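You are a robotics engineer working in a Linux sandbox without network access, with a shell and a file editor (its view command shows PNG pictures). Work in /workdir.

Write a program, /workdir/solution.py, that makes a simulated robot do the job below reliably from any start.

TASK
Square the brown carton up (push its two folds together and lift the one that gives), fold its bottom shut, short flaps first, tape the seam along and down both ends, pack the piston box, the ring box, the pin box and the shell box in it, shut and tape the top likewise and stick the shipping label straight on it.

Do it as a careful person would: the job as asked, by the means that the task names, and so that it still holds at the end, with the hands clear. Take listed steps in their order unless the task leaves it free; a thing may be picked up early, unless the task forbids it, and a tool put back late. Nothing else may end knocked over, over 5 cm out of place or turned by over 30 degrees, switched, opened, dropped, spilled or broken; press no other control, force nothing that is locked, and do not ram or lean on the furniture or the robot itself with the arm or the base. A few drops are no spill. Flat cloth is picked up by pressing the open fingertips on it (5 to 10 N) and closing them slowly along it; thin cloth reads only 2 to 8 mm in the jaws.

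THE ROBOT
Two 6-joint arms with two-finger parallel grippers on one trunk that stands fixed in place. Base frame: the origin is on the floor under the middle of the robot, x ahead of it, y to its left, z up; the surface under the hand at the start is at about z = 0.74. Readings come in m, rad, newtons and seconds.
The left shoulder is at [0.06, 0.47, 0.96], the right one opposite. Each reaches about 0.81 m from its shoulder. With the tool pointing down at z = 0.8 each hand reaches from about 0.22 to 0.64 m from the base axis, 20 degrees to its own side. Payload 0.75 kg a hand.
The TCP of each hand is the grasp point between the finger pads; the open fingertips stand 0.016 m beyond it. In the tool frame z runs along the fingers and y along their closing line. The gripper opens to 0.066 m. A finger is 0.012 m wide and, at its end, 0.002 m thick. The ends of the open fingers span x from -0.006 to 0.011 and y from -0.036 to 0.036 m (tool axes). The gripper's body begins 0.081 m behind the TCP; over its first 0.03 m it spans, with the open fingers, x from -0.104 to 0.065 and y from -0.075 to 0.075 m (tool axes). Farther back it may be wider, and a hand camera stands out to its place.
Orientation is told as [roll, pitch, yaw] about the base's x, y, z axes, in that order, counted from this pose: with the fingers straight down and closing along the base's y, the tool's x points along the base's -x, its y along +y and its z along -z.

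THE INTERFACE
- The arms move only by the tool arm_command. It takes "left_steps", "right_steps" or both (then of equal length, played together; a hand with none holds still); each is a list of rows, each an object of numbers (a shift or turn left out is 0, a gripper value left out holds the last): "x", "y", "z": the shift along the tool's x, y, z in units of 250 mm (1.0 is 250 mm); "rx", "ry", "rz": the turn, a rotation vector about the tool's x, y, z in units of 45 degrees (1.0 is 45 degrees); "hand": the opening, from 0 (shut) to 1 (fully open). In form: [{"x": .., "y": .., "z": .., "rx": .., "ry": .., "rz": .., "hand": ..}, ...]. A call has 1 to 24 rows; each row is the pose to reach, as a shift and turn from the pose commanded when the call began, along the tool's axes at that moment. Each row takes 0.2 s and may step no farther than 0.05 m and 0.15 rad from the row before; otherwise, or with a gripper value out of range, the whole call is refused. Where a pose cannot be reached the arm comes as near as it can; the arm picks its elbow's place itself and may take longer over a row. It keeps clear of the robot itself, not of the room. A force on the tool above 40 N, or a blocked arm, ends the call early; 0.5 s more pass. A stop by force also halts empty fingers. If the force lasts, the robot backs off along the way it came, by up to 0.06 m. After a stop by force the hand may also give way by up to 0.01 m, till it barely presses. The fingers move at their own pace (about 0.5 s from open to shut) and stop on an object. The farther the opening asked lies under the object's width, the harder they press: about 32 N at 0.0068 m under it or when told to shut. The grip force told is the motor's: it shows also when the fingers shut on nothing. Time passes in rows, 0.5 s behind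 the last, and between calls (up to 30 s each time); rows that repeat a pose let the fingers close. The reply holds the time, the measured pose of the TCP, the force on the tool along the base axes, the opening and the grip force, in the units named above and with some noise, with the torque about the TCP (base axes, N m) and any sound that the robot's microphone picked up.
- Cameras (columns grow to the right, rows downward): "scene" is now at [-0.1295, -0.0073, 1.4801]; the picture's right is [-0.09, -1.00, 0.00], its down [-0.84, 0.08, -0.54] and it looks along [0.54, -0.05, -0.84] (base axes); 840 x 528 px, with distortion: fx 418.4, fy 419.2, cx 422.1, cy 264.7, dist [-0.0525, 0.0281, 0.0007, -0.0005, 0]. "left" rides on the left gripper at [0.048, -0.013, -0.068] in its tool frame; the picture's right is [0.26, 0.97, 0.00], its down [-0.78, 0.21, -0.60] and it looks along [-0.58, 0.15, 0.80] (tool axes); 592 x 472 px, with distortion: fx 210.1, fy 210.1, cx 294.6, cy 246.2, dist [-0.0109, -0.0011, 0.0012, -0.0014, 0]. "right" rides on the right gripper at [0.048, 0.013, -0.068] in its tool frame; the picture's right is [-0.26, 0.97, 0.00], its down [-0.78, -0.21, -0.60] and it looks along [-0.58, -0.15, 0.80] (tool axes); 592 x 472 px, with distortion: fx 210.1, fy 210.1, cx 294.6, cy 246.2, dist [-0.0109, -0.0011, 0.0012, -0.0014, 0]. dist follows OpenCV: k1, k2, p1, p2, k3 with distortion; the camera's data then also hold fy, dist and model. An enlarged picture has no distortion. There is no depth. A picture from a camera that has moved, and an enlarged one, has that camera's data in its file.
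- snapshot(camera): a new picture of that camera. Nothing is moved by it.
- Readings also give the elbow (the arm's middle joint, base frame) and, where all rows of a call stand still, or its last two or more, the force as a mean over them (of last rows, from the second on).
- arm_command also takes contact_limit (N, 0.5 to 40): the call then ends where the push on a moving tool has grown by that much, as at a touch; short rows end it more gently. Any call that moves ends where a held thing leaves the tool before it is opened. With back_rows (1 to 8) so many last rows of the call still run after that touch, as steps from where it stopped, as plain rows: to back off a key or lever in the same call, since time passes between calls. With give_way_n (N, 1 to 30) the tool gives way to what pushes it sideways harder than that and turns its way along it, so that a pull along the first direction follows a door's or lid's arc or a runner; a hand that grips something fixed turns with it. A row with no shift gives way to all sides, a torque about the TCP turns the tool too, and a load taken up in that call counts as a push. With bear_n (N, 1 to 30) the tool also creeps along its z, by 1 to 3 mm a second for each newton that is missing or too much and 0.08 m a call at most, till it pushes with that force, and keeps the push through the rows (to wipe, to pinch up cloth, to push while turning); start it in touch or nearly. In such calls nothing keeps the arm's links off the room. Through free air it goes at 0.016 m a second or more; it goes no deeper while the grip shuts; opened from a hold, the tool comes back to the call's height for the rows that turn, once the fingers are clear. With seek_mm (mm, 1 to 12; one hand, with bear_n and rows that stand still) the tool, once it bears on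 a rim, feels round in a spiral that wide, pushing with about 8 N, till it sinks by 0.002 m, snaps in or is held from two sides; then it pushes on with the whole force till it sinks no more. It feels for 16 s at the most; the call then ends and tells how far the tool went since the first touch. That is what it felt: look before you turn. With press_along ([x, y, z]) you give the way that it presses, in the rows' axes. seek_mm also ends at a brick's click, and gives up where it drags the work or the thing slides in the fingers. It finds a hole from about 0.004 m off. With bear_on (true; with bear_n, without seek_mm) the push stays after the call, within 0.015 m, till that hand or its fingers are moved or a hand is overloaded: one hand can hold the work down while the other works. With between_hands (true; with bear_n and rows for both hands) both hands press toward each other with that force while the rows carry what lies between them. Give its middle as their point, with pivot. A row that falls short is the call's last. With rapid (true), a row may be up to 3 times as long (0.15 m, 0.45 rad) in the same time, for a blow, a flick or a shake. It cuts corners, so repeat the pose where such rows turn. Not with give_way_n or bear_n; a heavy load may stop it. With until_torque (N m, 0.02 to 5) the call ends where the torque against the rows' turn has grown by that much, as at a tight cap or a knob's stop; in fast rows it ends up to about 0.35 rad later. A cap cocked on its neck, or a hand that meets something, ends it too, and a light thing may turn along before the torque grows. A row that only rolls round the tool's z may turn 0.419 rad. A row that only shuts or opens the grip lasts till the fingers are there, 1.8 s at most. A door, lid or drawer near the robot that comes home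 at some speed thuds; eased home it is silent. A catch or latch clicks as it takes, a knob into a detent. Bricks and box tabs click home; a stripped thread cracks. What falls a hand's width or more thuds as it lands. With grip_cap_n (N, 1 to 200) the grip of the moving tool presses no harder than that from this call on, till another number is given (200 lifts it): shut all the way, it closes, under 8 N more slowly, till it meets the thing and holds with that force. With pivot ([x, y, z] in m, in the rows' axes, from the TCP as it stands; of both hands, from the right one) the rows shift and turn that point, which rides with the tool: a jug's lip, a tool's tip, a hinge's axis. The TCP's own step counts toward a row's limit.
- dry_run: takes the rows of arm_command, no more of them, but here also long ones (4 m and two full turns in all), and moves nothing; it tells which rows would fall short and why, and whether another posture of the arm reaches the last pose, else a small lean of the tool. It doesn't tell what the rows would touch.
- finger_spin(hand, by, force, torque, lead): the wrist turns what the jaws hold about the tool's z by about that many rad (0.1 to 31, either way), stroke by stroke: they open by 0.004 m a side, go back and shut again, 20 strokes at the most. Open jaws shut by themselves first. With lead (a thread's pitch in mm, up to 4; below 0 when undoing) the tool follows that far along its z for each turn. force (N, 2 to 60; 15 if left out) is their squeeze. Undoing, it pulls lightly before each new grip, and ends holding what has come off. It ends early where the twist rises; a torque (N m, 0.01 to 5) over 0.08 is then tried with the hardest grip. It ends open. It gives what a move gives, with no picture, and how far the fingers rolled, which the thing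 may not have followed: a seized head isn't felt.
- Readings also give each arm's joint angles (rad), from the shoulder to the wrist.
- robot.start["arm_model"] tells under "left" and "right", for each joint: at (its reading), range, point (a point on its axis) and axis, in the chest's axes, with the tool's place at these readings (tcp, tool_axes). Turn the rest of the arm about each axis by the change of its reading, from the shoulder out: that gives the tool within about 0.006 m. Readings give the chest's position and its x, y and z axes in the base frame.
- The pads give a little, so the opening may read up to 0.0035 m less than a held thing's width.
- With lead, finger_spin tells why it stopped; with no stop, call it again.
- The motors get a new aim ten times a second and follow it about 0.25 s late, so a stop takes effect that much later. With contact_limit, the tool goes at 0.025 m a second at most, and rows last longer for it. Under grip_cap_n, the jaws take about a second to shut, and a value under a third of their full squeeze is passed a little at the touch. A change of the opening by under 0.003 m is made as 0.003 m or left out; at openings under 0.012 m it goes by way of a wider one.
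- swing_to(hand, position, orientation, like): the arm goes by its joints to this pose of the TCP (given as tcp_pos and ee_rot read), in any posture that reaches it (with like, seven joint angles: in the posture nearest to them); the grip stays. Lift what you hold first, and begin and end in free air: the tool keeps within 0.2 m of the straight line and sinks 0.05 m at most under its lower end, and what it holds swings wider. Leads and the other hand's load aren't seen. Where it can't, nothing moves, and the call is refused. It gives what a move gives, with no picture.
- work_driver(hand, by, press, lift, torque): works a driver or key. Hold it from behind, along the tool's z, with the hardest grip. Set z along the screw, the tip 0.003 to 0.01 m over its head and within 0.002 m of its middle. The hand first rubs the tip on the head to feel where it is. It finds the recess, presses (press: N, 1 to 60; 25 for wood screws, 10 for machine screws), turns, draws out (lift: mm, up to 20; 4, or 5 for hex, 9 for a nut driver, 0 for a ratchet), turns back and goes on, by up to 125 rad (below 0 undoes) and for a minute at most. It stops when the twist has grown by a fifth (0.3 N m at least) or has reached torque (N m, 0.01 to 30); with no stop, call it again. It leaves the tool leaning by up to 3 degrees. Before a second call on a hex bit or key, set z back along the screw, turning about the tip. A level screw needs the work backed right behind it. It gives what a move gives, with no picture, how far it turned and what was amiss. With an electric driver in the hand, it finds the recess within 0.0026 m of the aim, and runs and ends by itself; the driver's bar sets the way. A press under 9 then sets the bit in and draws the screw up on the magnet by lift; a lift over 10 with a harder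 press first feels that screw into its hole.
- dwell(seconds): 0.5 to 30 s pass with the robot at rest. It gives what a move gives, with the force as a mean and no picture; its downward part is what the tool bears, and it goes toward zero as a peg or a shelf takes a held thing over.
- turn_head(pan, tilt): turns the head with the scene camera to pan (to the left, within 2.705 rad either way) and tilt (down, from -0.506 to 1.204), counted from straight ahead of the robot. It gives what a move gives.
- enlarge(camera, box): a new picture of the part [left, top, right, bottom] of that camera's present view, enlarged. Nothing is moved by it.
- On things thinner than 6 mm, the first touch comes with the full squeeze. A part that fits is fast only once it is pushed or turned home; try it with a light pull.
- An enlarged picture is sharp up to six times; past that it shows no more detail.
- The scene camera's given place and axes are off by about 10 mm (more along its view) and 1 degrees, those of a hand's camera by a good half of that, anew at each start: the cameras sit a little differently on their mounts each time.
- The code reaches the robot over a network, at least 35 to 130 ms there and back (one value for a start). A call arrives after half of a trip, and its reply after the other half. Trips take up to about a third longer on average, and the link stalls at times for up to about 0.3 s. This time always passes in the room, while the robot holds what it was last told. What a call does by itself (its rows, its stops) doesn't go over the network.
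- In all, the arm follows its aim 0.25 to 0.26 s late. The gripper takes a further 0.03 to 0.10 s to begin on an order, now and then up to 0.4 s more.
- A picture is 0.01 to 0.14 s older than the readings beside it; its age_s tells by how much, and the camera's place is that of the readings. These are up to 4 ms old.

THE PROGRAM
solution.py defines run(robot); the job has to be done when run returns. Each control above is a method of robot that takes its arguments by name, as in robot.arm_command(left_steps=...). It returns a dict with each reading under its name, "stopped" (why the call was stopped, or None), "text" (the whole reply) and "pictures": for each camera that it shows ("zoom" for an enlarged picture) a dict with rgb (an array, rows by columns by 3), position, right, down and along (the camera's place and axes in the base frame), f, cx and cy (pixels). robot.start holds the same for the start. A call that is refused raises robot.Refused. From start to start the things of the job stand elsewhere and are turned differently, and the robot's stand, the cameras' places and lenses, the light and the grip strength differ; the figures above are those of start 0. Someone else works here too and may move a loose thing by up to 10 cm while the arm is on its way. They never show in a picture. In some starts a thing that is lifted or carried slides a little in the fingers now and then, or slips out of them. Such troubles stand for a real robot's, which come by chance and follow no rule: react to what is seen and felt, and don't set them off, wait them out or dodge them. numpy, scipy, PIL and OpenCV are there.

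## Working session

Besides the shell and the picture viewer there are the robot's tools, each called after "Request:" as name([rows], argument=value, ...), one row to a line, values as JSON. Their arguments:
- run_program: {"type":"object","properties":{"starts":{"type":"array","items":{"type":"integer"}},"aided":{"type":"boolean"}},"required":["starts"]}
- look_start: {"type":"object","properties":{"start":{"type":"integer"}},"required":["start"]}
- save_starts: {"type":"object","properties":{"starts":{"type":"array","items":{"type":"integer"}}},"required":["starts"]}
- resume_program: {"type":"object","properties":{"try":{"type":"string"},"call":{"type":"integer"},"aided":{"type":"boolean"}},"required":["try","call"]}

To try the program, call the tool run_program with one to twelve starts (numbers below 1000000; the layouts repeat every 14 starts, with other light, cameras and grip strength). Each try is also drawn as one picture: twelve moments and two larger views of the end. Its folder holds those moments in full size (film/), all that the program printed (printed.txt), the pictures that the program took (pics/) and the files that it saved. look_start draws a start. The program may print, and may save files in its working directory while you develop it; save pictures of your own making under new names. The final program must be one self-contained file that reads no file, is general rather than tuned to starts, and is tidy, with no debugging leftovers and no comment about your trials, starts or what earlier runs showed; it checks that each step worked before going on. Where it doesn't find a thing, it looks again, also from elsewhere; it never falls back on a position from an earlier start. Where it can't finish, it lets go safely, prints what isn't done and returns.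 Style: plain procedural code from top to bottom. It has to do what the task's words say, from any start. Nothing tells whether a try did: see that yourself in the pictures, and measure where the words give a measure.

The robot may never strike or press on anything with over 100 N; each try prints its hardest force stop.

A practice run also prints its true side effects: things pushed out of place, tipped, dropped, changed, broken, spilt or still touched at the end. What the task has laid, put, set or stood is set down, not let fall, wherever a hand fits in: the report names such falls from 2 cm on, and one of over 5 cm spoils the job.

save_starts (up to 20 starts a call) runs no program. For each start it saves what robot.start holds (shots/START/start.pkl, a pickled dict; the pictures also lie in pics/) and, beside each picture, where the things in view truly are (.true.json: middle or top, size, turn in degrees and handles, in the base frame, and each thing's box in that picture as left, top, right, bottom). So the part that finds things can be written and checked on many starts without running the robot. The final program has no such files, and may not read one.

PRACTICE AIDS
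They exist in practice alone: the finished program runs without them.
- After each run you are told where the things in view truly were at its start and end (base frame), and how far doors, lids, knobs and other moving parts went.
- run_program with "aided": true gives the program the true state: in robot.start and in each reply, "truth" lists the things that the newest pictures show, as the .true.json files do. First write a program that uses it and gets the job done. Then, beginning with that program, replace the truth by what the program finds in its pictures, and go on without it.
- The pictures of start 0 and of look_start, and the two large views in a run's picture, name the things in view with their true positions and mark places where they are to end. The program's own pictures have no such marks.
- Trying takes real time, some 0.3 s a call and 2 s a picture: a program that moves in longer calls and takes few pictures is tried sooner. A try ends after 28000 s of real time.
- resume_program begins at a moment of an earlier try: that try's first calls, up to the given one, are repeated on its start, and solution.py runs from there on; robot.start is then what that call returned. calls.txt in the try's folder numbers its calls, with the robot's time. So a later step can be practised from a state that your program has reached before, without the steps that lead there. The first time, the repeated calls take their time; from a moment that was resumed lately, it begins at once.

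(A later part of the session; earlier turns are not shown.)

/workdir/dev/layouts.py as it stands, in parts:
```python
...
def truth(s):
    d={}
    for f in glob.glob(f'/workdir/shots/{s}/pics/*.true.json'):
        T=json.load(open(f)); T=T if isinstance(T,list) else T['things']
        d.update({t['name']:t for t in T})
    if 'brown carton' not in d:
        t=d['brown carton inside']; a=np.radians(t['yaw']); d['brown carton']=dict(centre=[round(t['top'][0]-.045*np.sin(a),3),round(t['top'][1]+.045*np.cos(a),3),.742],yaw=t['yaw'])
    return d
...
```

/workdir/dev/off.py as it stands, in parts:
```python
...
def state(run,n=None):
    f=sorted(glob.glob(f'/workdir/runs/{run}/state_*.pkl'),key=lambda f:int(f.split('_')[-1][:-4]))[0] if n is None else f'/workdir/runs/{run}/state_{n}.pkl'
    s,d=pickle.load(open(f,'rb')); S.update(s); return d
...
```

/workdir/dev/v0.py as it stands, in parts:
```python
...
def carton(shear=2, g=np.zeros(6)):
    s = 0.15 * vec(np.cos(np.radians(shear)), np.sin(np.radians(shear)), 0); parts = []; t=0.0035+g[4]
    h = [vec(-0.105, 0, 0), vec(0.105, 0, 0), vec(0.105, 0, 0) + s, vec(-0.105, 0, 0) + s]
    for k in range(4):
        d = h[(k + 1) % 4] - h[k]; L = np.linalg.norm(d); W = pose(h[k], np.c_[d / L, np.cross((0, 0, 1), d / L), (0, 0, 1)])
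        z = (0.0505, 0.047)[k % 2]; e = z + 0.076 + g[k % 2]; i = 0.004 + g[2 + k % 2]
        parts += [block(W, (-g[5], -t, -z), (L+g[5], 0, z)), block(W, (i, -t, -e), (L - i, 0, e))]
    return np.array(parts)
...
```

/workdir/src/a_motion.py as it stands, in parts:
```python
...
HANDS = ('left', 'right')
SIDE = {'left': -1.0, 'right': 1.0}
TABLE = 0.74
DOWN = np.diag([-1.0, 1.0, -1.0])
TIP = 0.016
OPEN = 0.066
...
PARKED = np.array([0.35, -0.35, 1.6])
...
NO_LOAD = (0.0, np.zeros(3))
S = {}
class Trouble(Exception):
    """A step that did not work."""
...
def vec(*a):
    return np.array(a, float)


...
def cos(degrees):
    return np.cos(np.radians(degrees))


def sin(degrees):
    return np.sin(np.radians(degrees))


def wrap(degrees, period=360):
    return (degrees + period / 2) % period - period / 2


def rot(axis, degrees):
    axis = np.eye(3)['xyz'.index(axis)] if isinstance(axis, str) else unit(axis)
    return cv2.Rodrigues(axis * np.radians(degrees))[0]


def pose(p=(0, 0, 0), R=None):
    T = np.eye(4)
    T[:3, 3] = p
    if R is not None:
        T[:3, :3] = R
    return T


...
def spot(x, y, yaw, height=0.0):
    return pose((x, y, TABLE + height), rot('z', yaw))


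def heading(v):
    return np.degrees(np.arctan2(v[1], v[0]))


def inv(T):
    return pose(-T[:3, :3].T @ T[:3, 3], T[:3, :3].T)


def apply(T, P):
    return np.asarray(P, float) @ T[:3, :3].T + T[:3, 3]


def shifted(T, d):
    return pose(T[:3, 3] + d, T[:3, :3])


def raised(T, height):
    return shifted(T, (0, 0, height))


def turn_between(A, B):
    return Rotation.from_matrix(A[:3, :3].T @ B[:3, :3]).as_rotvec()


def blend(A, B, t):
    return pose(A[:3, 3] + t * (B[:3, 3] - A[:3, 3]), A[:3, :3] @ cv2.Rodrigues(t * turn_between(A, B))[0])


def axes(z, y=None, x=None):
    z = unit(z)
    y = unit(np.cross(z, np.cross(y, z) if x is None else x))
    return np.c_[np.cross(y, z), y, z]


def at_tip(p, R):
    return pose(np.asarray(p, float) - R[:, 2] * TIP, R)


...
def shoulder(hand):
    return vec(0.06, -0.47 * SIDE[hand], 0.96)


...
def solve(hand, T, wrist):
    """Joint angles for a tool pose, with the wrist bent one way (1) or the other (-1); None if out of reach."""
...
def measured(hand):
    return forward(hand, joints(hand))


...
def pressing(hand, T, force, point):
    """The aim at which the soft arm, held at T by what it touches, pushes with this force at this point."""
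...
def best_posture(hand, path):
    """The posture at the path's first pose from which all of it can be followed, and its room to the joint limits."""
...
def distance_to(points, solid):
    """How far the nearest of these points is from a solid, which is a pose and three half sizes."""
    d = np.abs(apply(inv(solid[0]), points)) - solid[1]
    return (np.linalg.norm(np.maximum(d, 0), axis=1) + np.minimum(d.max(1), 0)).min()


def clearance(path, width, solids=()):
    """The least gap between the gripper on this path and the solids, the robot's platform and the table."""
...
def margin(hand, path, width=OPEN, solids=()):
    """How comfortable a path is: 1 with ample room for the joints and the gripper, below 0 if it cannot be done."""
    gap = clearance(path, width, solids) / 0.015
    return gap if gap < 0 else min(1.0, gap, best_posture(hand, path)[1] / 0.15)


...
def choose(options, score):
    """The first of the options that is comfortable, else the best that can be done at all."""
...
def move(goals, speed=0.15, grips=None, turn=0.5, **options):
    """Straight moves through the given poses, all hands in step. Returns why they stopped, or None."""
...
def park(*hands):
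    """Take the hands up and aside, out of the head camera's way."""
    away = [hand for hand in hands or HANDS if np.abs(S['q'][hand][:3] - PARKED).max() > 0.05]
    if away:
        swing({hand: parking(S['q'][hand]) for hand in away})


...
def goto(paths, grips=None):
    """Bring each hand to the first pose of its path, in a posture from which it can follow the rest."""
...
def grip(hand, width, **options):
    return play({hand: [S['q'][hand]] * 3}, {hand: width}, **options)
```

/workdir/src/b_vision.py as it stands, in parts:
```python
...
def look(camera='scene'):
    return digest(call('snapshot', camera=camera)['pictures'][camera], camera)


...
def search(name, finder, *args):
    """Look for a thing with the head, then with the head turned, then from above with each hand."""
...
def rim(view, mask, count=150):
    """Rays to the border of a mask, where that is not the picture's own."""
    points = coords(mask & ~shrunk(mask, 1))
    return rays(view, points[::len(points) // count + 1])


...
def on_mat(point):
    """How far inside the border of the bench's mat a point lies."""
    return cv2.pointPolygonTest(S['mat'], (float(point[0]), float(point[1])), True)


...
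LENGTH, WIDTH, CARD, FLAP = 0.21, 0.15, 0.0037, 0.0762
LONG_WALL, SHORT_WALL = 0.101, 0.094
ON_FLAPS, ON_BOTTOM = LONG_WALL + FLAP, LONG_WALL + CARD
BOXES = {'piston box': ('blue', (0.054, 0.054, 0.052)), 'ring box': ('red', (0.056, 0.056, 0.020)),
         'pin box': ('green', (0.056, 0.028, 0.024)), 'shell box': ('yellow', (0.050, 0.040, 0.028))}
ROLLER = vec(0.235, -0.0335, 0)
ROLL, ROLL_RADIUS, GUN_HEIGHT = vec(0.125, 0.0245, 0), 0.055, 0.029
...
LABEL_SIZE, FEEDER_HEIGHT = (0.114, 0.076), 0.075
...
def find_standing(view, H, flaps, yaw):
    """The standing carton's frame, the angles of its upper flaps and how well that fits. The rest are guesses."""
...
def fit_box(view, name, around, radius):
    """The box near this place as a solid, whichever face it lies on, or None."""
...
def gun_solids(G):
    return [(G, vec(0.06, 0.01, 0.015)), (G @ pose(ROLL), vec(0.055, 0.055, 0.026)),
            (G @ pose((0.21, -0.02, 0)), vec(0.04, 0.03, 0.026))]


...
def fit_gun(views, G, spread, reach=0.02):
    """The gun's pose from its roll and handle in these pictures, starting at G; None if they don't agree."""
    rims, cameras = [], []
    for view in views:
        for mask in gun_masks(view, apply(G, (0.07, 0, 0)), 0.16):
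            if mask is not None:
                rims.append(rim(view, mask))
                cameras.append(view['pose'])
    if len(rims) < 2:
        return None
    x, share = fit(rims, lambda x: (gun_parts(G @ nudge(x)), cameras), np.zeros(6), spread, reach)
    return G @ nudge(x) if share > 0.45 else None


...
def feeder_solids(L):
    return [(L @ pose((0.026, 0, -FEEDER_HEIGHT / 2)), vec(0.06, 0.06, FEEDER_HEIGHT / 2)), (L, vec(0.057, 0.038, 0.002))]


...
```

View /workdir/m1.png

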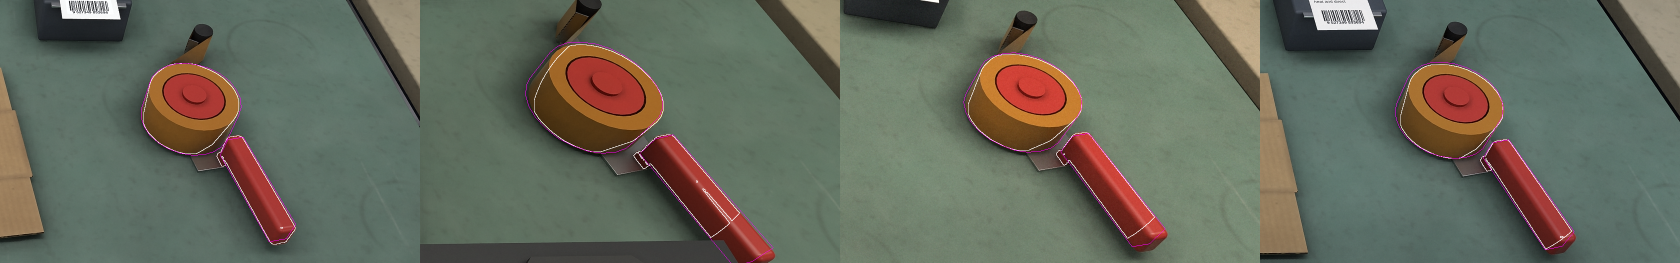

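```bash
cd /workdir && sed -i 's/gun_masks(view, apply(G, (0.07, 0, 0)), 0.16)/gun_masks(view, apply(G, (0.06, 0, 0)), 0.19)/; s/"""Rays to the border of a mask, where that is not the picture.s own."""/"""Rays to the border of a mask."""/' src/b_vision.py && cat > src/c_paths.py <<'E'


# ---------------------------------------------------------------- the hands' paths
# C is the carton's frame on the table: x along it, toward the right hand's end. H is the height of its rim.

END = LENGTH / 2 + CARD


def tip_at(point, R):
    """The pose with the middle of the fingertips at this point."""
    return pose(point - R @ (0.004, 0, TIP), R)


def dragging_path(hand, A, B, roll):
    """Shut fingers come down on the flat carton at A, take it along to B and rise."""
    across = blend(A, B, 0.5)[1, :3] * -SIDE[hand]
    local = vec(WIDTH / 2, 0, 0.009) + across * 0.1
    R = rot('z', 50 * SIDE[hand]) @ rot('y', -25) @ DOWN @ rot('z', roll)
    path = [tip_at(apply(blend(A, B, t), local), R) for t in np.linspace(0, 1, 7)]
    return [raised(path[0], 0.07)] + path + [raised(path[-1], 0.07)]


def opening_paths(F):
    """Both hands come down at the folds, push them together, and the right one raises its fold in an arc.

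    Each path lists: above, down, five steps of pushing, six of raising, four of bending over, four of leaving."""
    chisel = rot('y', -45) @ rot('z', 90) @ DOWN
    wedge = rot('y', 45) @ rot('z', 180) @ DOWN
    fold, hinge = -LENGTH / 2 - 0.001, LENGTH / 2
    left = [(-0.012, 0.09), (-0.012, -0.002), (0.002, -0.006), (0.012, -0.006)] + [(0.02, -0.006)] * 3
    left += [(0.012, -0.003)] + [(0.002, -0.002)] * 5 + [(-0.04, 0.002), (-0.1, 0.05)] + [(-0.12, 0.12)] * 6
    right = [(0.163, 0.09), (0.163, 0.005), (0.148, 0.005), (0.138, 0.005), (0.13, 0.017), (0.128, 0.03), (0.124, 0.045)]
    arc = [(30, 0.135), (45, 0.14), (60, 0.14), (75, 0.14), (90, 0.14), (105, 0.14), (115, 0.13), (120, 0.13),
           (130, 0.13), (140, 0.13), (120, 0.14), (100, 0.14), (80, 0.16), (65, 0.2)]
    right += [(r * cos(a), 0.005 + r * sin(a)) for a, r in arc]
    return {'left': [F @ at_tip((fold + x, 0, z), chisel) for x, z in left],
            'right': [F @ at_tip((hinge + x, 0, z), wedge) for x, z in right]}


def end_hold(hand, B, tilt, gap, roll):
    """Both fingertips at the hand's end wall. B is the middle of the walls, with y along the fingertips' line."""
    inward = vec(-SIDE[hand], 0, 0)
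    R = rot('y', -SIDE[hand] * tilt) @ axes(inward, x=(0, 0, -1)) @ rot('z', roll)
    return B @ tip_at(-inward * (END + gap + 0.005 * abs(sin(tilt))), R)


def carry_path(hand, keys, roll):
    """Come down beside the end wall, hold it through the keys (pose, tilt), let go and rise."""
    (first, tilt), (last, last_tilt) = keys[0], keys[-1]
    before, after = end_hold(hand, first, tilt, 0.028, roll), end_hold(hand, last, last_tilt, 0.028, roll)
    held = [end_hold(hand, B, angle, -0.009, roll) for B, angle in keys]
    return [raised(before, 0.07), before] + held + [after, raised(after, 0.07)]


def sliding(A, B, H):
    return [(raised(blend(A, B, t), H - 0.045), 55) for t in np.linspace(0, 1, 7)]


def standing_up(A, B):
    """From lying at A to standing at B on the flaps that point away from the robot."""
    keys = []
    for t in np.linspace(0, 1, 10):
        height = (ON_FLAPS - LONG_WALL / 2) * sin(90 * t) + (WIDTH / 2 + CARD) * cos(90 * t) + 0.015 * min(1, 4 * t)
        keys.append((raised(blend(A, B, t), height) @ pose(R=rot('x', -90 * t)), 40 - 50 * t))
    return keys + [(raised(keys[-1][0], -0.016), keys[-1][1])]


def turning_over(A, B, way):
    """From standing on the flaps at A, rolling over in the air at B, to standing on the bottom there."""
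    start, end = ON_FLAPS - LONG_WALL / 2, ON_BOTTOM - LONG_WALL / 2
    keys = [(raised(A, start), 50)]
    keys += [(raised(blend(A, B, t), start + 0.015 + 0.025 * t), 50 - 15 * t) for t in np.linspace(0, 1, 5)]
    keys += [(raised(B, start + 0.04) @ pose(R=rot('x', way * a)), 35 * cos(a)) for a in range(15, 181, 15)]
    return keys + [(raised(B, end + height) @ pose(R=rot('x', 180)), -35) for height in (0.02, -0.003)]


def straddle(hand, C, outside, z, roll):
    """The fingers across the hand's end wall, their middle so far outside of it."""
    s = SIDE[hand]
    R = rot('y', s * 10) @ axes((0, 0, -1), y=(1, 0, 0)) @ rot('z', roll)
    return C @ tip_at(vec(s * (LENGTH / 2 + outside), 0, z), R)


def short_flap_path(hand, C, H, roll):
    """The inner finger of the open hand lays the short flap over, then both fingers straddle flap and wall."""
    inner = [(0.035, 0.12), (0.035, 0.06), (0.01, 0.06), (-0.02, 0.055), (-0.043, 0.035), (-0.05, 0.012), (-0.047, -0.036)]
    return [straddle(hand, C, u + OPEN / 2, H - 0.003 + z, roll) for u, z in inner]


def flap_point(side, H, angle, radius, outside):
    """A point beside the long flap on the side of +y (1) or -y (-1) that has turned inward by the angle."""
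    return vec(0, side * (WIDTH / 2 - radius * sin(angle) + outside * cos(angle)),
               H + radius * cos(angle) + outside * sin(angle))


def from_side(side, slope, skew=0):
    """The tool pointing across the carton from that side, so many degrees downward and turned toward its +x."""
    return rot('z', side * skew) @ axes((0, -side * cos(slope), -sin(slope)), x=(0, -side * sin(slope), cos(slope)))


def long_flap_path(hand, C, H, start, skew, roll):
    side = -SIDE[hand]
    R = from_side(side, 35 if hand == 'left' else 55, skew) @ rot('z', roll)
    along = vec(-0.02 if hand == 'left' else -0.01, 0, 0)
    path = [C @ tip_at(along + flap_point(side, H, a, 0.06 - max(a, 0) / 9000, 0.008), R) for a in np.linspace(start, 86, 9)]
    return [shifted(path[0], C[:3, :3] @ (0, side * 0.04, 0.07))] + path


def presser(C, y, z, skew):
    """The left fingers, shut and lying low, with their tips at this place on top of the carton."""
    return C @ tip_at(vec(-0.02, y, z + 0.005), from_side(1, 27, skew))


def spreading_path(hand, C, H, side, roll):
    """A fingertip draws the long flap on that side outward and bends it down."""
    path = []
    for angle in (14, -10, -35, -60, -85, -108):
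        R = rot('x', -side * 10) @ rot('y', SIDE[hand] * 28) @ axes((0, 0, -1), y=(0, 1, 0)) @ rot('z', roll)
        path.append(C @ tip_at(flap_point(side, H, angle, 0.06, -0.002), R))
    return [raised(path[0], 0.06)] + path


def gun_hold(droop):
    """The tool in the gun's frame: on the handle's front, the gun's nose hanging down by the angle."""
    return pose((0.038, 0, 0.002), rot('y', -droop) @ rot('z', 180) @ DOWN)


def rolling_gun(C, x, z, pitch, normal):
    """The gun's pose with its roller touching this place in the seam's plane, pointing along the pitch."""
    R = axes((0, -1, 0), x=(cos(pitch), 0, sin(pitch)))
    return C @ pose(vec(x + 0.012 * cos(normal), 0, z + 0.012 * sin(normal)) - R @ ROLLER, R)


def tape_course(H):
    """The roller's way over the carton in four legs: x, z, the gun's pitch, the face's normal and the push."""
    top, pitch = H + 0.002, 210 if H == ON_FLAPS else 220
    up = [(END + 0.022, H - 0.058, pitch, 0, 0)] + [(END, H - z, pitch, 0, 5.5) for z in (0.058, 0.04, 0.02, 0, -0.012, -0.024)]
    up += [(0.097, top, 240, 90, 2), (0.097, top, 265, 90, 7), (0.08, top, 270, 90, 7), (0.06, top, 270, 90, 7)]
    along = [(x, top, 275, 90, 7) for x in (0.02, -0.02, -0.06, -0.09)] + [(-0.1, top, 290, 90, 6), (-0.1, top, 305, 90, 2)]
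    down = [(-END - 0.012, top, 320, 135, 0), (-END - 0.003, H - 0.008, 325, 180, 0), (-END, H - 0.01, 325, 180, 4)]
    down += [(-END, H - z, 325, 180, 5.5) for z in (0.02, 0.04, 0.062)]
    off = [(-END - 0.004, H - 0.05, 322, 180, 0), (-END - 0.012, H, 310, 180, 0), (-END - 0.012, H + 0.075, 290, 180, 0)]
    return up, along, down, off
E
cat > src/d_steps.py <<'E'


# ---------------------------------------------------------------- planning the bench

ROLLS = (0, 180)


def obstacles(*without):
    return [solid for name, solids in S['things'].items() if name not in without for solid in solids]


def corners(solid):
    return apply(solid[0], list(itertools.product(*[(-half, 0, half) for half in solid[1]])))


def gap_between(solid, others):
    return min([1.0] + [min(distance_to(corners(solid), other), distance_to(corners(other), solid)) for other in others])


def flat_solid(F):
    return F @ pose((WIDTH / 2, 0, 0)), vec((LENGTH + WIDTH) / 2, LONG_WALL / 2 + FLAP, 0.012)


def standing_solid(C, H):
    return raised(C, H / 2), vec(END, WIDTH / 2 + CARD, H / 2)


def best_path(hand, paths, width=OPEN, solids=None):
    solids = obstacles() if solids is None else solids
    return choose(paths, lambda path: margin(hand, path, width, solids))


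def holding_paths(keys):
    return {hand: best_path(hand, [carry_path(hand, keys, roll) for roll in ROLLS]) for hand in HANDS}


def pressing_skew(C, H, start):
    """How far the left hand has to come from the carton's near end to reach its flap and the seam."""
    return choose((0, 20, 35, 48), lambda skew: margin('left', long_flap_path('left', C, H, start, skew, 0) + [
        presser(C, y, H, skew) for y in (-0.016, 0.05)], 0, obstacles()))


def taping_margin(C):
    """How comfortably a carton at C can be shut and taped, from below 0 to 1."""
    support = min(on_mat(p) for p in corners(standing_solid(C, 0))) + 0.03
    lane = (C @ pose((0.21, 0, 0.1)), vec(0.11, 0.026, 0.1))
    room = min(support / 0.015, gap_between(lane, S['things']['feeder']) / 0.025,
               gap_between(standing_solid(C, ON_FLAPS), obstacles(*BOXES)) / 0.06, 1.0)
    for H, start in ((ON_BOTTOM, -65), (ON_FLAPS, -20)):
        if room > 0:
            course = [rolling_gun(C, *step[:4]) @ gun_hold(45) for leg in tape_course(H) for step in leg]
            room = min(room, margin('right', course, 0.02, S['things']['feeder']))
            for hand in HANDS:
                room = min(room, max(margin(hand, carry_path(hand, sliding(C, C, H)[:1], roll), OPEN, obstacles(*BOXES))
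                                     for roll in ROLLS))
    return room


def plan_bench(F):
    """Choose where the carton is opened, where it is turned and packed, and where it is taped."""
    front = 0.5 - on_mat((0.5, -0.1))
    places = [spot(x, y, yaw) for x in np.arange(0.32, 0.43, 0.02) for y in np.arange(-0.18, 0, 0.02)
              for yaw in range(-32, -57, -4)]
    places.sort(key=lambda C: abs(C[0, 3] - 0.34) + abs(C[1, 3] + 0.09) + abs(heading(C[:3, 0]) + 40) / 300)
    S['taping'] = choose(places, taping_margin)
    S['packing'] = spot(max(0.38, front + 0.1), 0.02, -90)
    places = [spot(x, y, -90) for x in max(0.38, front + 0.115) + vec(0, 0.025) for y in (0.02, -0.02, 0.06, 0.1, 0.14)]
    places.sort(key=lambda A: abs(A[1, 3] - 0.02) + 0.3 * np.linalg.norm(A[:2, 3] - F[:2, 3]))
    S['opening'] = choose(places, lambda A: min(
        gap_between(flat_solid(A), obstacles(*BOXES)) / 0.04,
        clearance(opening_paths(A)['right'], OPEN, obstacles(*BOXES)) / 0.012, 1.0))


def work_zones(F):
    """Where no box may stand while the carton is handled."""
    sweep = [flat_solid(blend(F, S['opening'], t)) for t in np.linspace(0, 1, 5)]
    return [(T, half + 0.025) for T, half in sweep] + [
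        (S['opening'] @ pose((0.05, 0, 0)), vec(0.33, 0.11, 0.1)), (S['packing'], vec(0.25, 0.17, 0.1)),
        (S['taping'] @ pose((0.07, 0, 0)), vec(0.28, 0.14, 0.1))]


# ---------------------------------------------------------------- steps that are common

def settle(hand, T):
    """Come to a pose in spite of the joints' friction. Returns the shift that the aim needed."""
    for _ in range(3):
        miss = T[:3, 3] - measured(hand)[:3, 3]
        if np.linalg.norm(miss) > 0.002:
            move({hand: shifted(S['aim'][hand], np.clip(miss, -0.01, 0.01))}, 0.05)
    return S['aim'][hand][:3, 3] - T[:3, 3]


def advance(goals, speed, grips=None, **options):
    stopped = move(goals, speed, grips, **options)
    if stopped:
        raise Trouble('the arms were stopped: %s' % stopped)


def opening_of(hand):
    return S['now'][hand + '_opening']


def moved(A, B, distance=0.004, degrees=3):
    return np.linalg.norm(A[:2, 3] - B[:2, 3]) > distance or abs(wrap(heading(A[:3, 0]) - heading(B[:3, 0]), 180)) > degrees


def withdraw():
    """Lift the hands clear of whatever they are at, open and park them."""
    for hand in HANDS:
        S['load'][hand] = NO_LOAD
        if np.abs(S['q'][hand][:3] - PARKED).max() > 0.05:
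            T = measured(hand)
            outward = shifted(T, -0.025 * T[:3, 2])
            for path in ([outward, raised(outward, 0.1)], [raised(T, 0.1)], [outward]):
                if best_posture(hand, [T] + path)[1] > 0:
                    move({hand: path}, 0.08)
                    break
    park()


def persist(step, *args, tries=3):
    """Do a step, and do it again from a fresh look if it did not work."""
    for left in reversed(range(tries)):
        try:
            return step(*args)
        except Trouble as trouble:
            print('%s: %s' % (step.__name__.replace('_', ' '), trouble))
            withdraw()
            if not left:
                raise
    return None


# ---------------------------------------------------------------- boxes

def box_holds(half, tilts):
    """Tool poses in a box's frame, near its top and tilted about the closing line, with the width between the jaws."""
    for tilt in tilts:
        z = max(half[2] - 0.006, 0.004 + TIP * cos(tilt) + 0.009 * abs(sin(tilt)) - half[2])
        for turn in (0, 90, 180, 270):
            yield pose((0, 0, z), rot('z', turn) @ rot('y', tilt) @ DOWN) @ pose((-0.004, 0, 0)), 2 * half[int(turn % 180 == 0)]


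def from_above(T, height=0.1):
    return [raised(T, height), T]


def see_box(name):
    S['things'][name] = [search(name, find_box, name)]
    return S['things'][name][0]


def pick_box(hand, name, hold, width):
    """Look at the box from just above, grip it and lift it."""
    B, half = S['things'][name][0]
    goto({hand: from_above(B @ hold)}, {hand: OPEN})
    for height in (0.1, 0.045):
        move({hand: raised(B @ hold, height)})
        seen = fit_box(look(hand), name, B[:3, 3], 0.03)
        if seen is None or np.abs(np.sort(seen[1]) - np.sort(half)).max() + abs(seen[1][2] - half[2]) > 0.001:
            raise Trouble('the %s is no longer where it was' % name)
        period = 90 if abs(half[0] - half[1]) < 0.001 else 180
        turn = wrap(heading(seen[0][:3, 0]) - heading(B[:3, 0]), period)
        B = pose(seen[0][:3, 3], rot('z', turn) @ B[:3, :3])
        if abs(turn) > 20:
            raise Trouble('the %s was turned' % name)
    above = raised(B @ hold, 0.045)
    move({hand: above}, 0.06)
    advance({hand: shifted(B @ hold, settle(hand, above))}, 0.05)
    settle(hand, B @ hold)
    grip(hand, 0)
    if abs(opening_of(hand) + 0.0015 - width) > 0.004:
        grip(hand, OPEN)
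        raise Trouble('the grip missed the %s' % name)
    held = inv(B) @ measured(hand)
    S['load'][hand] = (0.1, np.zeros(3))
    advance({hand: raised(S['aim'][hand], 0.11)}, 0.12)
    return held


def put_box(hand, name, path, width):
    """Carry the held box to the path's first pose, lower it along the rest, let go and rise."""
    goto({hand: path})
    if opening_of(hand) < width - 0.006:
        raise Trouble('the %s slipped out' % name)
    advance({hand: path[1:-1] + [raised(path[-1], 0.015)]}, 0.1)
    advance({hand: shifted(path[-1], settle(hand, raised(path[-1], 0.015)) - (0, 0, 0.002))}, 0.04)
    S['load'][hand] = NO_LOAD
    grip(hand, min(OPEN, width + 0.01))
    advance({hand: path[-2::-1]}, 0.1)


def free_spots(name, zones, taken):
    """Places for a box, the best first: out of the work zones and near the left hand, else merely vacant."""
    others = obstacles(name)
    spots = []
    for x, y in itertools.product(np.arange(0.28, 0.63, 0.025), np.arange(-0.1, 0.6, 0.025)):
        point = vec(x, y, TABLE)[None]
        if on_mat((x, y)) > 0.05 and min(distance_to(point, solid) for solid in others + taken) > 0.06:
            aside = min(distance_to(point, zone) for zone in zones) > 0.045
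            spots.append((np.hypot(x - 0.38, y - 0.38) + (0 if aside else 1), x, y))
    return [place[1:] for place in sorted(spots)]


def shifting_plan(name, zones, taken):
    """A hand, a hold, its width and a pose that bring the box to the best spot that can be reached."""
    B, half = S['things'][name][0]
    solids, spots, best = obstacles(name), free_spots(name, zones, taken), None
    for hand in HANDS:
        for hold, width in box_holds(half, (0, 15, -15, 30, -30, 45, -45, 57, -57)):
            if margin(hand, from_above(B @ hold), OPEN, solids) > 0.4:
                for rank, (x, y) in enumerate(spots[:None if best is None else best[0]]):
                    lean = heading(vec(x, y, 0) - shoulder(hand)) - heading(hold[:3, 2] + 0.01 * hold[:3, 0])
                    targets = [spot(x, y, lean + turn, half[2]) for turn in (0, 45, -45)]
                    targets = [T for T in targets if solve(hand, raised(T @ hold, 0.1), 1) is not None
                               and margin(hand, from_above(T @ hold), OPEN, solids) > 0.6]
                    if targets:
                        best = (rank, hand, hold, width, targets[0])
                        break
    if best is None:
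        raise Trouble('no hand can fetch the %s' % name)
    return best[1:]


def shift_box(name, zones, taken):
    see_box(name)
    hand, hold, width, target = shifting_plan(name, zones, taken)
    held = pick_box(hand, name, hold, width)
    put_box(hand, name, from_above(target @ held), width)
    park(hand)
    see_box(name)


def in_the_way(name, zones):
    solid = S['things'][name][0]
    return gap_between(solid, zones) < 0 or solve('left', pose(solid[0][:3, 3] + (0.03, -0.03, 0.1), DOWN), 1) is None


def clear_bench(F):
    """Move the boxes out of the work zones, to where the left hand can take them later."""
    zones = work_zones(F)
    for _ in range(10):
        names = [name for name in BOXES if in_the_way(name, zones)]
        if not names:
            return
        names.sort(key=lambda name: np.linalg.norm(S['things'][name][0][0][:3, 3] - shoulder('left')))
        persist(shift_box, names[0], zones, [flat_solid(F)])
    raise Trouble('there is no room for the boxes')


# ---------------------------------------------------------------- erecting the carton

def see_flat():
    return spot(*search('flat carton', find_flat))


def check_place(finder, where):
    """With the hands about to touch the carton, make sure that it is still where it was seen."""
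    now = finder(look())
    if now is not None and moved(spot(*now[:3]), where, 0.008, 4):
        raise Trouble('the carton was moved')


def place_flat():
    """Draw the flat carton to where it is opened."""
    for _ in range(5):
        F = see_flat()
        if not moved(F, S['opening'], 0.02, 6) and F[1, 0] < 0:
            return
        goal = blend(F, S['opening'], min(1.0, 1.0 / np.linalg.norm(turn_between(F, S['opening']))))
        paths = {hand: best_path(hand, [dragging_path(hand, F, goal, roll) for roll in (0, 180, 90, 270)], 0) for hand in HANDS}
        goto(paths, dict.fromkeys(HANDS, 0))
        check_place(find_flat, F)
        advance({hand: raised(paths[hand][1], 0.01) for hand in HANDS}, 0.1)
        advance({hand: [pressing(hand, T, vec(0, 0, -8), apply(T, (0, 0, TIP))) for T in paths[hand][1:-1]] for hand in HANDS}, 0.06)
        advance({hand: paths[hand][-1] for hand in HANDS}, 0.1)
        park()
    raise Trouble('the flat carton does not follow the fingers')


def square_up():
    """Push the folds together, raise the one that gives and bend the tube past square so that it stays open."""
    place_flat()
    F = see_flat()
    paths = opening_paths(F)
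    goto(paths, {'left': 0, 'right': OPEN})
    check_place(find_flat, F)
    advance({hand: raised(paths[hand][1], 0.02) for hand in HANDS}, 0.1)
    advance({hand: paths[hand][1:7] for hand in HANDS}, 0.035)
    advance({hand: paths[hand][7:17] for hand in HANDS}, 0.06)
    advance({hand: paths[hand][17:] for hand in HANDS}, 0.12)
    park()
    if search('opened carton', find_lying)[3] < 68:
        raise Trouble('the carton did not stay open')


def carry(paths, speed):
    """Hold the carton between the hands along their paths."""
    advance({hand: paths[hand][1] for hand in HANDS}, 0.1)
    advance({hand: paths[hand][2] for hand in HANDS}, 0.04)
    advance({hand: paths[hand][3:-3] for hand in HANDS}, speed, turn=0.4)
    advance({hand: paths[hand][-3:-1] for hand in HANDS}, 0.04)
    advance({hand: paths[hand][-1] for hand in HANDS}, 0.1)
    park()


def stand_up():
    x, y, yaw, shear = search('opened carton', find_lying)
    A = spot(x, y, yaw) @ pose((WIDTH / 2 * cos(shear), 0, 0))
    paths = holding_paths(standing_up(A, S['packing']))
    goto(paths, dict.fromkeys(HANDS, 0.06))
    check_place(find_lying, spot(x, y, yaw))
    carry(paths, 0.08)
    see_standing(ON_FLAPS, (0, 0, 0, 0), S['packing'])


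def see_standing(H, flaps, expected):
    """The frame of the standing carton, turned by half a turn if need be so that x points to the right."""
    C, angles, _ = search('standing carton', find_standing, H, flaps, heading(expected[:3, 0]))
    if C[:2, 0] @ (0.4, -1) < 0:
        C, angles = C @ pose(R=rot('z', 180)), np.roll(angles, 2)
    S['carton'], S['flaps'] = C, angles
    return C


def check_standing(H, flaps, C):
    now = find_standing(look(), H, flaps, heading(C[:3, 0]))
    if now is not None and moved(now[0], C, 0.008, 4):
        raise Trouble('the carton was moved')


def slide(H, flaps, goal):
    """Slide the standing carton to a place between both hands."""
    for _ in range(3):
        C = see_standing(H, flaps, S['carton'])
        if not moved(C, goal, 0.012, 4):
            return C
        paths = holding_paths(sliding(C, goal, H))
        goto(paths, dict.fromkeys(HANDS, 0.06))
        check_standing(H, flaps, C)
        carry(paths, 0.07)
        S['carton'] = goal
    raise Trouble('the carton does not come to its place')


def fold_short_flaps(H, flaps):
    """Lay both short flaps over and pinch each against its wall, so that it stays down."""
    C = see_standing(H, flaps, S['carton'])
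    rolls = {hand: choose(ROLLS, lambda roll: margin(hand, short_flap_path(hand, C, H, roll), OPEN, obstacles()))
             for hand in HANDS}
    paths = {hand: short_flap_path(hand, C, H, rolls[hand]) for hand in HANDS}
    goto(paths, dict.fromkeys(HANDS, OPEN))
    check_standing(H, flaps, C)
    advance({hand: paths[hand][1:] for hand in HANDS}, 0.06)
    for width in (0.04, 0.024, 0.015):
        move({hand: [straddle(hand, C, 0.009 - width / 2, H - 0.039, rolls[hand])] * 4 for hand in HANDS}, 0.05,
             dict.fromkeys(HANDS, width))
    pinched = all(opening_of(hand) < 0.021 for hand in HANDS)
    move({hand: [paths[hand][-1]] * 3 for hand in HANDS}, 0.03, dict.fromkeys(HANDS, OPEN))
    advance({hand: raised(paths[hand][-1], 0.13) for hand in HANDS}, 0.08)
    park()
    if not pinched:
        raise Trouble('a short flap was not pinched')
E
cat > dev/plan2.py <<'E'
"""offline: plan all 14 layouts from the truth"""
exec(open('/workdir/dev/off.py').read())
import layouts
state('036_start6')
FRONT={0:.284,1:.221,2:.277,3:.214,4:.237,5:.238,6:.221,7:.245,8:.222,9:.215,10:.253,11:.263,12:.221,13:.215}
LEFT={0:.521,1:.576,2:.525,3:.373,4:.476,5:.482,6:.568,7:.589,8:.488,9:.583,10:.583,11:.66,12:.664,13:.63}
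GUN={0:(.39,-.519),2:(.39,-.519),4:(.34,-.569),6:(.34,-.469),10:(.39,-.469),12:(.34,-.369)}
def setup(s):
    T=layouts.truth(s); f,l=FRONT[s],LEFT[s]
    S['mat']=np.array([[[f,l]],[[1,l]],[[1,l-1.28]],[[f,l-1.28]]],np.float32)
    g=GUN.get(s) or T['red tape gun']['handles'][0][:2]; t=T['shipping label']
    S['things']={'gun':gun_solids(spot(*g,10,GUN_HEIGHT)),'feeder':feeder_solids(spot(*t['centre'][:2],t['yaw']+90,FEEDER_HEIGHT))}
    for n in BOXES:
        if n in T: h=np.array(BOXES[n][1])/2; S['things'][n]=[(spot(*T[n]['centre'][:2],T[n]['yaw'],h[2]),h)]
    return spot(*T['brown carton']['centre'][:2],T['brown carton']['yaw'])
def xyz(T): return '(%.2f %.2f %.0f)'%(T[0,3],T[1,3],heading(T[:3,0]))
if __name__=='__main__':
  for s in map(int,sys.argv[1:] or range(14)):
    F=setup(s); t0=time.time()
    try:
        plan_bench(F); print(s,'tape',xyz(S['taping']),'%.2f'%taping_margin(S['taping']),'pack',xyz(S['packing']),'open',xyz(S['opening']),'%.0fs'%(time.time()-t0),end=' ')
        zones=work_zones(F)
        for k in range(9):
            names=[n for n in BOXES if n in S['things'] and in_the_way(n,zones)]
            if not names: break
            names.sort(key=lambda name: np.linalg.norm(S['things'][name][0][0][:3, 3] - shoulder('left')))
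            hand,hold,w,T=shifting_plan(names[0],zones,[flat_solid(F)]); S['things'][names[0]]=[(T,S['things'][names[0]][0][1])]
            print('| %s %s t%.0f (%.2f %.2f)'%(names[0][:4],hand[0],np.degrees(np.arccos(-hold[2,2])),*T[:2,3]),end=' ')
        print('%.0fs'%(time.time()-t0),end=' ')
        goal=blend(F,S['opening'],min(1.0,1.0/np.linalg.norm(turn_between(F,S['opening'])+1e-9)))
        M=lambda h,ps,w=OPEN:max(margin(h,p,w,obstacles()) for p in ps)
        P,C,O=S['packing'],S['taping'],S['opening']
        r={'drag':[M(h,[dragging_path(h,F,goal,r) for r in (0,180,90,270)],0) for h in HANDS],'open':[best_posture(h,opening_paths(O)[h])[1]/.15 for h in HANDS]}
        for n,keys in dict(stand=standing_up(shifted(O,(0,.02,0)),P),slb=sliding(P,C,ON_FLAPS),slt=sliding(P,C,ON_BOTTOM),flipA=turning_over(C,P,1),flipB=turning_over(C,P,-1)).items(): r[n]=[M(h,[carry_path(h,keys,x) for x in ROLLS]) for h in HANDS]
        r['short']=[min(M(h,[short_flap_path(h,P,H,x) for x in ROLLS]) for H in (ON_FLAPS,ON_BOTTOM)) for h in HANDS]
        for side in (1,-1): r['spread%d'%side]=[M(h,[spreading_path(h,P,ON_BOTTOM,side*SIDE[h],x) for x in ROLLS],0) for h in HANDS]
        r['longR']=[M('right',[long_flap_path('right',C,H,a,0,x) for x in ROLLS],0) for H,a in ((ON_FLAPS,-20),(ON_BOTTOM,-65))]
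        print('\n    weak',{k:np.round(v,1).tolist() for k,v in r.items() if min(v)<.6},'skew',pressing_skew(C,ON_FLAPS,-20),pressing_skew(C,ON_BOTTOM,-65))
    except Trouble as e: print(s,'TROUBLE',e)
E
time python3 dev/plan2.py
```

```text
0 tape (0.40 -0.10 -48) 0.99 pack (0.38 0.02 -90) open (0.42 0.02 -90) 1s | pin  l t0 (0.38 0.37) | shel l t0 (0.46 0.40) | pist l t0 (0.53 0.35) | ring l t0 (0.53 0.45) 1s 
    weak {'slt': [0.5, 1.0], 'flipA': [-17.5, 1.0], 'flipB': [-0.5, 1.0], 'spread1': [1.0, -60.0], 'spread-1': [-0.9, 1.0]} skew 35 35
1 tape (0.36 -0.16 -56) 1.00 pack (0.38 0.02 -90) open (0.41 0.06 -90) 2s | pin  l t0 (0.38 0.40) | ring l t0 (0.36 0.47) | shel l t0 (0.28 0.40) | pist r t57 (0.33 0.20) | pist l t0 (0.48 0.40) 3s 
    weak {'flipA': [-17.5, 1.0], 'spread1': [1.0, -60.0], 'spread-1': [0.1, 1.0]} skew 48 48
2 tape (0.40 -0.14 -52) 1.00 pack (0.38 0.02 -90) open (0.42 0.02 -90) 2s | shel l t0 (0.38 0.37) | ring l t0 (0.33 0.45) | pist l t15 (0.46 0.42) | pin  l t15 (0.51 0.35) 3s 
    weak {'flipA': [-17.5, 1.0], 'spread1': [1.0, -60.0], 'spread-1': [0.1, 1.0]} skew 48 48
3 tape (0.38 -0.10 -48) 1.00 pack (0.38 0.02 -90) open (0.38 0.02 -90) 2s | pin  l t0 (0.61 0.30) | pist l t15 (0.61 0.20) | shel l t30 (0.61 0.07) | pin  l t0 (0.61 0.30) | pin  l t0 (0.61 0.30) | pin  l t0 (0.61 0.30) | pin  l t0 (0.61 0.30) | pin  l t0 (0.61 0.30) | pin  l t0 (0.61 0.30) 3s 
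    weak {'slt': [-0.0, 1.0], 'flipA': [-17.5, 1.0], 'flipB': [-1.5, 1.0], 'spread1': [1.0, -60.0], 'spread-1': [0.1, 1.0]} skew 35 35
4 tape (0.38 -0.10 -48) 1.00 pack (0.38 0.02 -90) open (0.41 0.02 -90) 1s | pin  l t0 (0.38 0.37) | shel l t0 (0.31 0.42) | pist l t0 (0.46 0.42) | ring l t45 (0.51 0.35) 2s 
    weak {'slt': [-0.0, 1.0], 'flipA': [-17.5, 1.0], 'flipB': [-1.5, 1.0], 'spread1': [1.0, -60.0], 'spread-1': [0.1, 1.0]} skew 35 35
5 tape (0.38 -0.10 -48) 1.00 pack (0.38 0.02 -90) open (0.38 0.02 -90) 1s | pin  l t0 (0.38 0.37) | shel l t0 (0.31 0.42) | ring l t0 (0.46 0.42) | pist l t0 (0.51 0.35) 2s 
    weak {'slt': [-0.0, 1.0], 'flipA': [-17.5, 1.0], 'flipB': [-1.5, 1.0], 'spread1': [1.0, -60.0], 'spread-1': [0.1, 1.0]} skew 35 35
6 tape (0.36 -0.16 -56) 1.00 pack (0.38 0.02 -90) open (0.41 0.06 -90) 1s | ring l t0 (0.36 0.40) | shel l t0 (0.46 0.40) | pist l t0 (0.38 0.50) | pin  l t15 (0.28 0.47) 2s 
    weak {'flipA': [-17.5, 1.0], 'spread1': [1.0, -60.0], 'spread-1': [0.1, 1.0]} skew 48 48
7 tape (0.38 -0.10 -48) 1.00 pack (0.38 0.02 -90) open (0.41 0.06 -90) 1s | pin  l t0 (0.38 0.40) | pist l t0 (0.36 0.47) | shel l t0 (0.48 0.40) | ring l t0 (0.46 0.50) 1s 
    weak {'slt': [-0.0, 1.0], 'flipA': [-17.5, 1.0], 'flipB': [-1.5, 1.0], 'spread1': [1.0, -60.0], 'spread-1': [0.1, 1.0]} skew 35 35
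8 tape (0.34 -0.16 -56) 0.46 pack (0.38 0.02 -90) open (0.41 0.02 -90) 3s | shel l t0 (0.38 0.37) | ring l t0 (0.31 0.42) | pin  l t0 (0.46 0.42) | pist r t57 (0.61 -0.00) | pist l t45 (0.48 0.35) 4s 
    weak {'slt': [0.5, 1.0], 'flipA': [-17.5, 1.0], 'flipB': [0.4, 1.0], 'spread1': [1.0, -60.0], 'spread-1': [0.1, 1.0]} skew 48 48
9 tape (0.38 -0.10 -48) 1.00 pack (0.38 0.02 -90) open (0.41 0.10 -90) 2s | ring l t0 (0.33 0.45) | pin  l t0 (0.43 0.45) | shel l t0 (0.53 0.42) | pist l t30 (0.28 0.52) 2s 
    weak {'slt': [-0.0, 1.0], 'flipA': [-17.5, 1.0], 'flipB': [-1.5, 0.9], 'spread1': [1.0, -60.0], 'spread-1': [0.1, 1.0]} skew 35 35
10 tape (0.38 -0.12 -52) 1.00 pack (0.38 0.02 -90) open (0.38 0.02 -90) 1s | pist l t0 (0.38 0.37) | ring l t15 (0.33 0.45) | shel l t15 (0.46 0.45) 1s 
    weak {'flipA': [-0.2, 1.0], 'flipB': [-0.2, 1.0], 'spread1': [1.0, -60.0], 'spread-1': [0.1, 1.0]} skew 48 35
11 tape (0.38 -0.10 -48) 1.00 pack (0.38 0.02 -90) open (0.38 0.10 -90) 0s | ring l t0 (0.48 0.45) | pist l t15 (0.33 0.55) 1s 
    weak {'slt': [-0.0, 1.0], 'flipA': [-17.5, 1.0], 'flipB': [-1.5, 1.0], 'spread1': [1.0, -60.0], 'spread-1': [0.1, 1.0]} skew 35 35
12 tape (0.38 -0.08 -44) 0.86 pack (0.38 0.02 -90) open (0.41 0.14 -90) 5s | shel l t0 (0.38 0.47) | pin  l t0 (0.28 0.47) | ring l t0 (0.48 0.47) | pist l t45 (0.33 0.55) 6s 
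    weak {'slt': [-0.2, 1.0], 'flipA': [-17.5, 1.0], 'flipB': [-3.3, 0.3], 'spread1': [1.0, -60.0], 'spread-1': [0.1, 1.0]} skew 20 20
13 tape (0.36 -0.14 -52) 0.98 pack (0.38 0.02 -90) open (0.41 0.10 -90) 1s | shel l t0 (0.38 0.45) | ring l t0 (0.28 0.42) | pist l t0 (0.48 0.45) | pin  l t15 (0.33 0.52) 2s 
    weak {'flipA': [-17.5, 1.0], 'flipB': [-0.3, 1.0], 'spread1': [1.0, -60.0], 'spread-1': [0.1, 1.0]} skew 48 35
real	0m35.825s
user	0m35.887s
sys	0m0.040s
```

```bash
cd /workdir && cat > /tmp/t.py <<'E'
__name__='x'; exec(open('/workdir/dev/plan2.py').read())
setup(4); P=spot(.38,.02,-90)
for C in (spot(.38,-.1,-48),spot(.38,-.08,-44),spot(.34,-.08,-38)):
  for tilt in (45,55,65):
    keys=[(T,tilt) for T,_ in sliding(P,C,ON_BOTTOM)]
    print(xyz(C),tilt,[(h[0],r,round(clearance(carry_path(h,keys,r),OPEN)*1000),round(best_posture(h,carry_path(h,keys,r))[1],2)) for h in HANDS for r in ROLLS])
for way in (1,-1):
    keys=turning_over(P,P,way); print(way,[(h[0],r,round(clearance(carry_path(h,keys,r),OPEN)*1000),round(best_posture(h,carry_path(h,keys,r))[1],2)) for h in HANDS for r in ROLLS])
for side in (1,-1): print(side,[(h[0],r,round(clearance(spreading_path(h,P,ON_BOTTOM,side,r),0)*1000),round(best_posture(h,spreading_path(h,P,ON_BOTTOM,side,r))[1],2)) for h in HANDS for r in ROLLS])
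E
python3 /tmp/t.py
```

```text
(0.38 -0.10 -48) 45 [('l', 0, 6, np.float64(-0.19)), ('l', 180, -13, np.float64(-1.63)), ('r', 0, 77, np.float64(0.31)), ('r', 180, 65, np.float64(0.29))]
(0.38 -0.10 -48) 55 [('l', 0, 23, np.float64(-0.0)), ('l', 180, -3, np.float64(-1.02)), ('r', 0, 89, np.float64(0.4)), ('r', 180, 86, np.float64(0.38))]
(0.38 -0.10 -48) 65 [('l', 0, 32, np.float64(0.53)), ('l', 180, 23, np.float64(-0.42)), ('r', 0, 96, np.float64(0.47)), ('r', 180, 94, np.float64(0.45))]
(0.38 -0.08 -44) 45 [('l', 0, 3, np.float64(-0.07)), ('l', 180, -27, np.float64(-1.52)), ('r', 0, 77, np.float64(0.22)), ('r', 180, 65, np.float64(0.2))]
(0.38 -0.08 -44) 55 [('l', 0, 13, np.float64(-0.08)), ('l', 180, -3, np.float64(-1.13)), ('r', 0, 89, np.float64(0.31)), ('r', 180, 86, np.float64(0.29))]
(0.38 -0.08 -44) 65 [('l', 0, 23, np.float64(0.48)), ('l', 180, 23, np.float64(-0.5)), ('r', 0, 96, np.float64(0.39)), ('r', 180, 94, np.float64(0.37))]
(0.34 -0.08 -38) 45 [('l', 0, -19, np.float64(-0.03)), ('l', 180, -31, np.float64(-1.43)), ('r', 0, 77, np.float64(0.26)), ('r', 180, 65, np.float64(0.24))]
(0.34 -0.08 -38) 55 [('l', 0, -7, np.float64(-0.9)), ('l', 180, -10, np.float64(-1.3)), ('r', 0, 89, np.float64(0.36)), ('r', 180, 86, np.float64(0.34))]
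(0.34 -0.08 -38) 65 [('l', 0, 0, np.float64(0.38)), ('l', 180, -2, np.float64(-0.63)), ('r', 0, 96, np.float64(0.43)), ('r', 180, 94, np.float64(0.42))]
1 [('l', 0, 29, np.float64(0.41)), ('l', 180, 50, np.float64(0.51)), ('r', 0, 29, np.float64(0.46)), ('r', 180, 50, np.float64(0.56))]
-1 [('l', 0, 29, np.float64(0.6)), ('l', 180, 50, np.float64(0.41)), ('r', 0, 29, np.float64(0.58)), ('r', 180, 50, np.float64(0.46))]
1 [('l', 0, 118, -9.0), ('l', 180, 116, np.float64(0.02)), ('r', 0, 116, -9.0), ('r', 180, 118, -9.0)]
-1 [('l', 0, 47, np.float64(0.81)), ('l', 180, 49, np.float64(0.48)), ('r', 0, 49, np.float64(0.39)), ('r', 180, 47, np.float64(0.76))]
```

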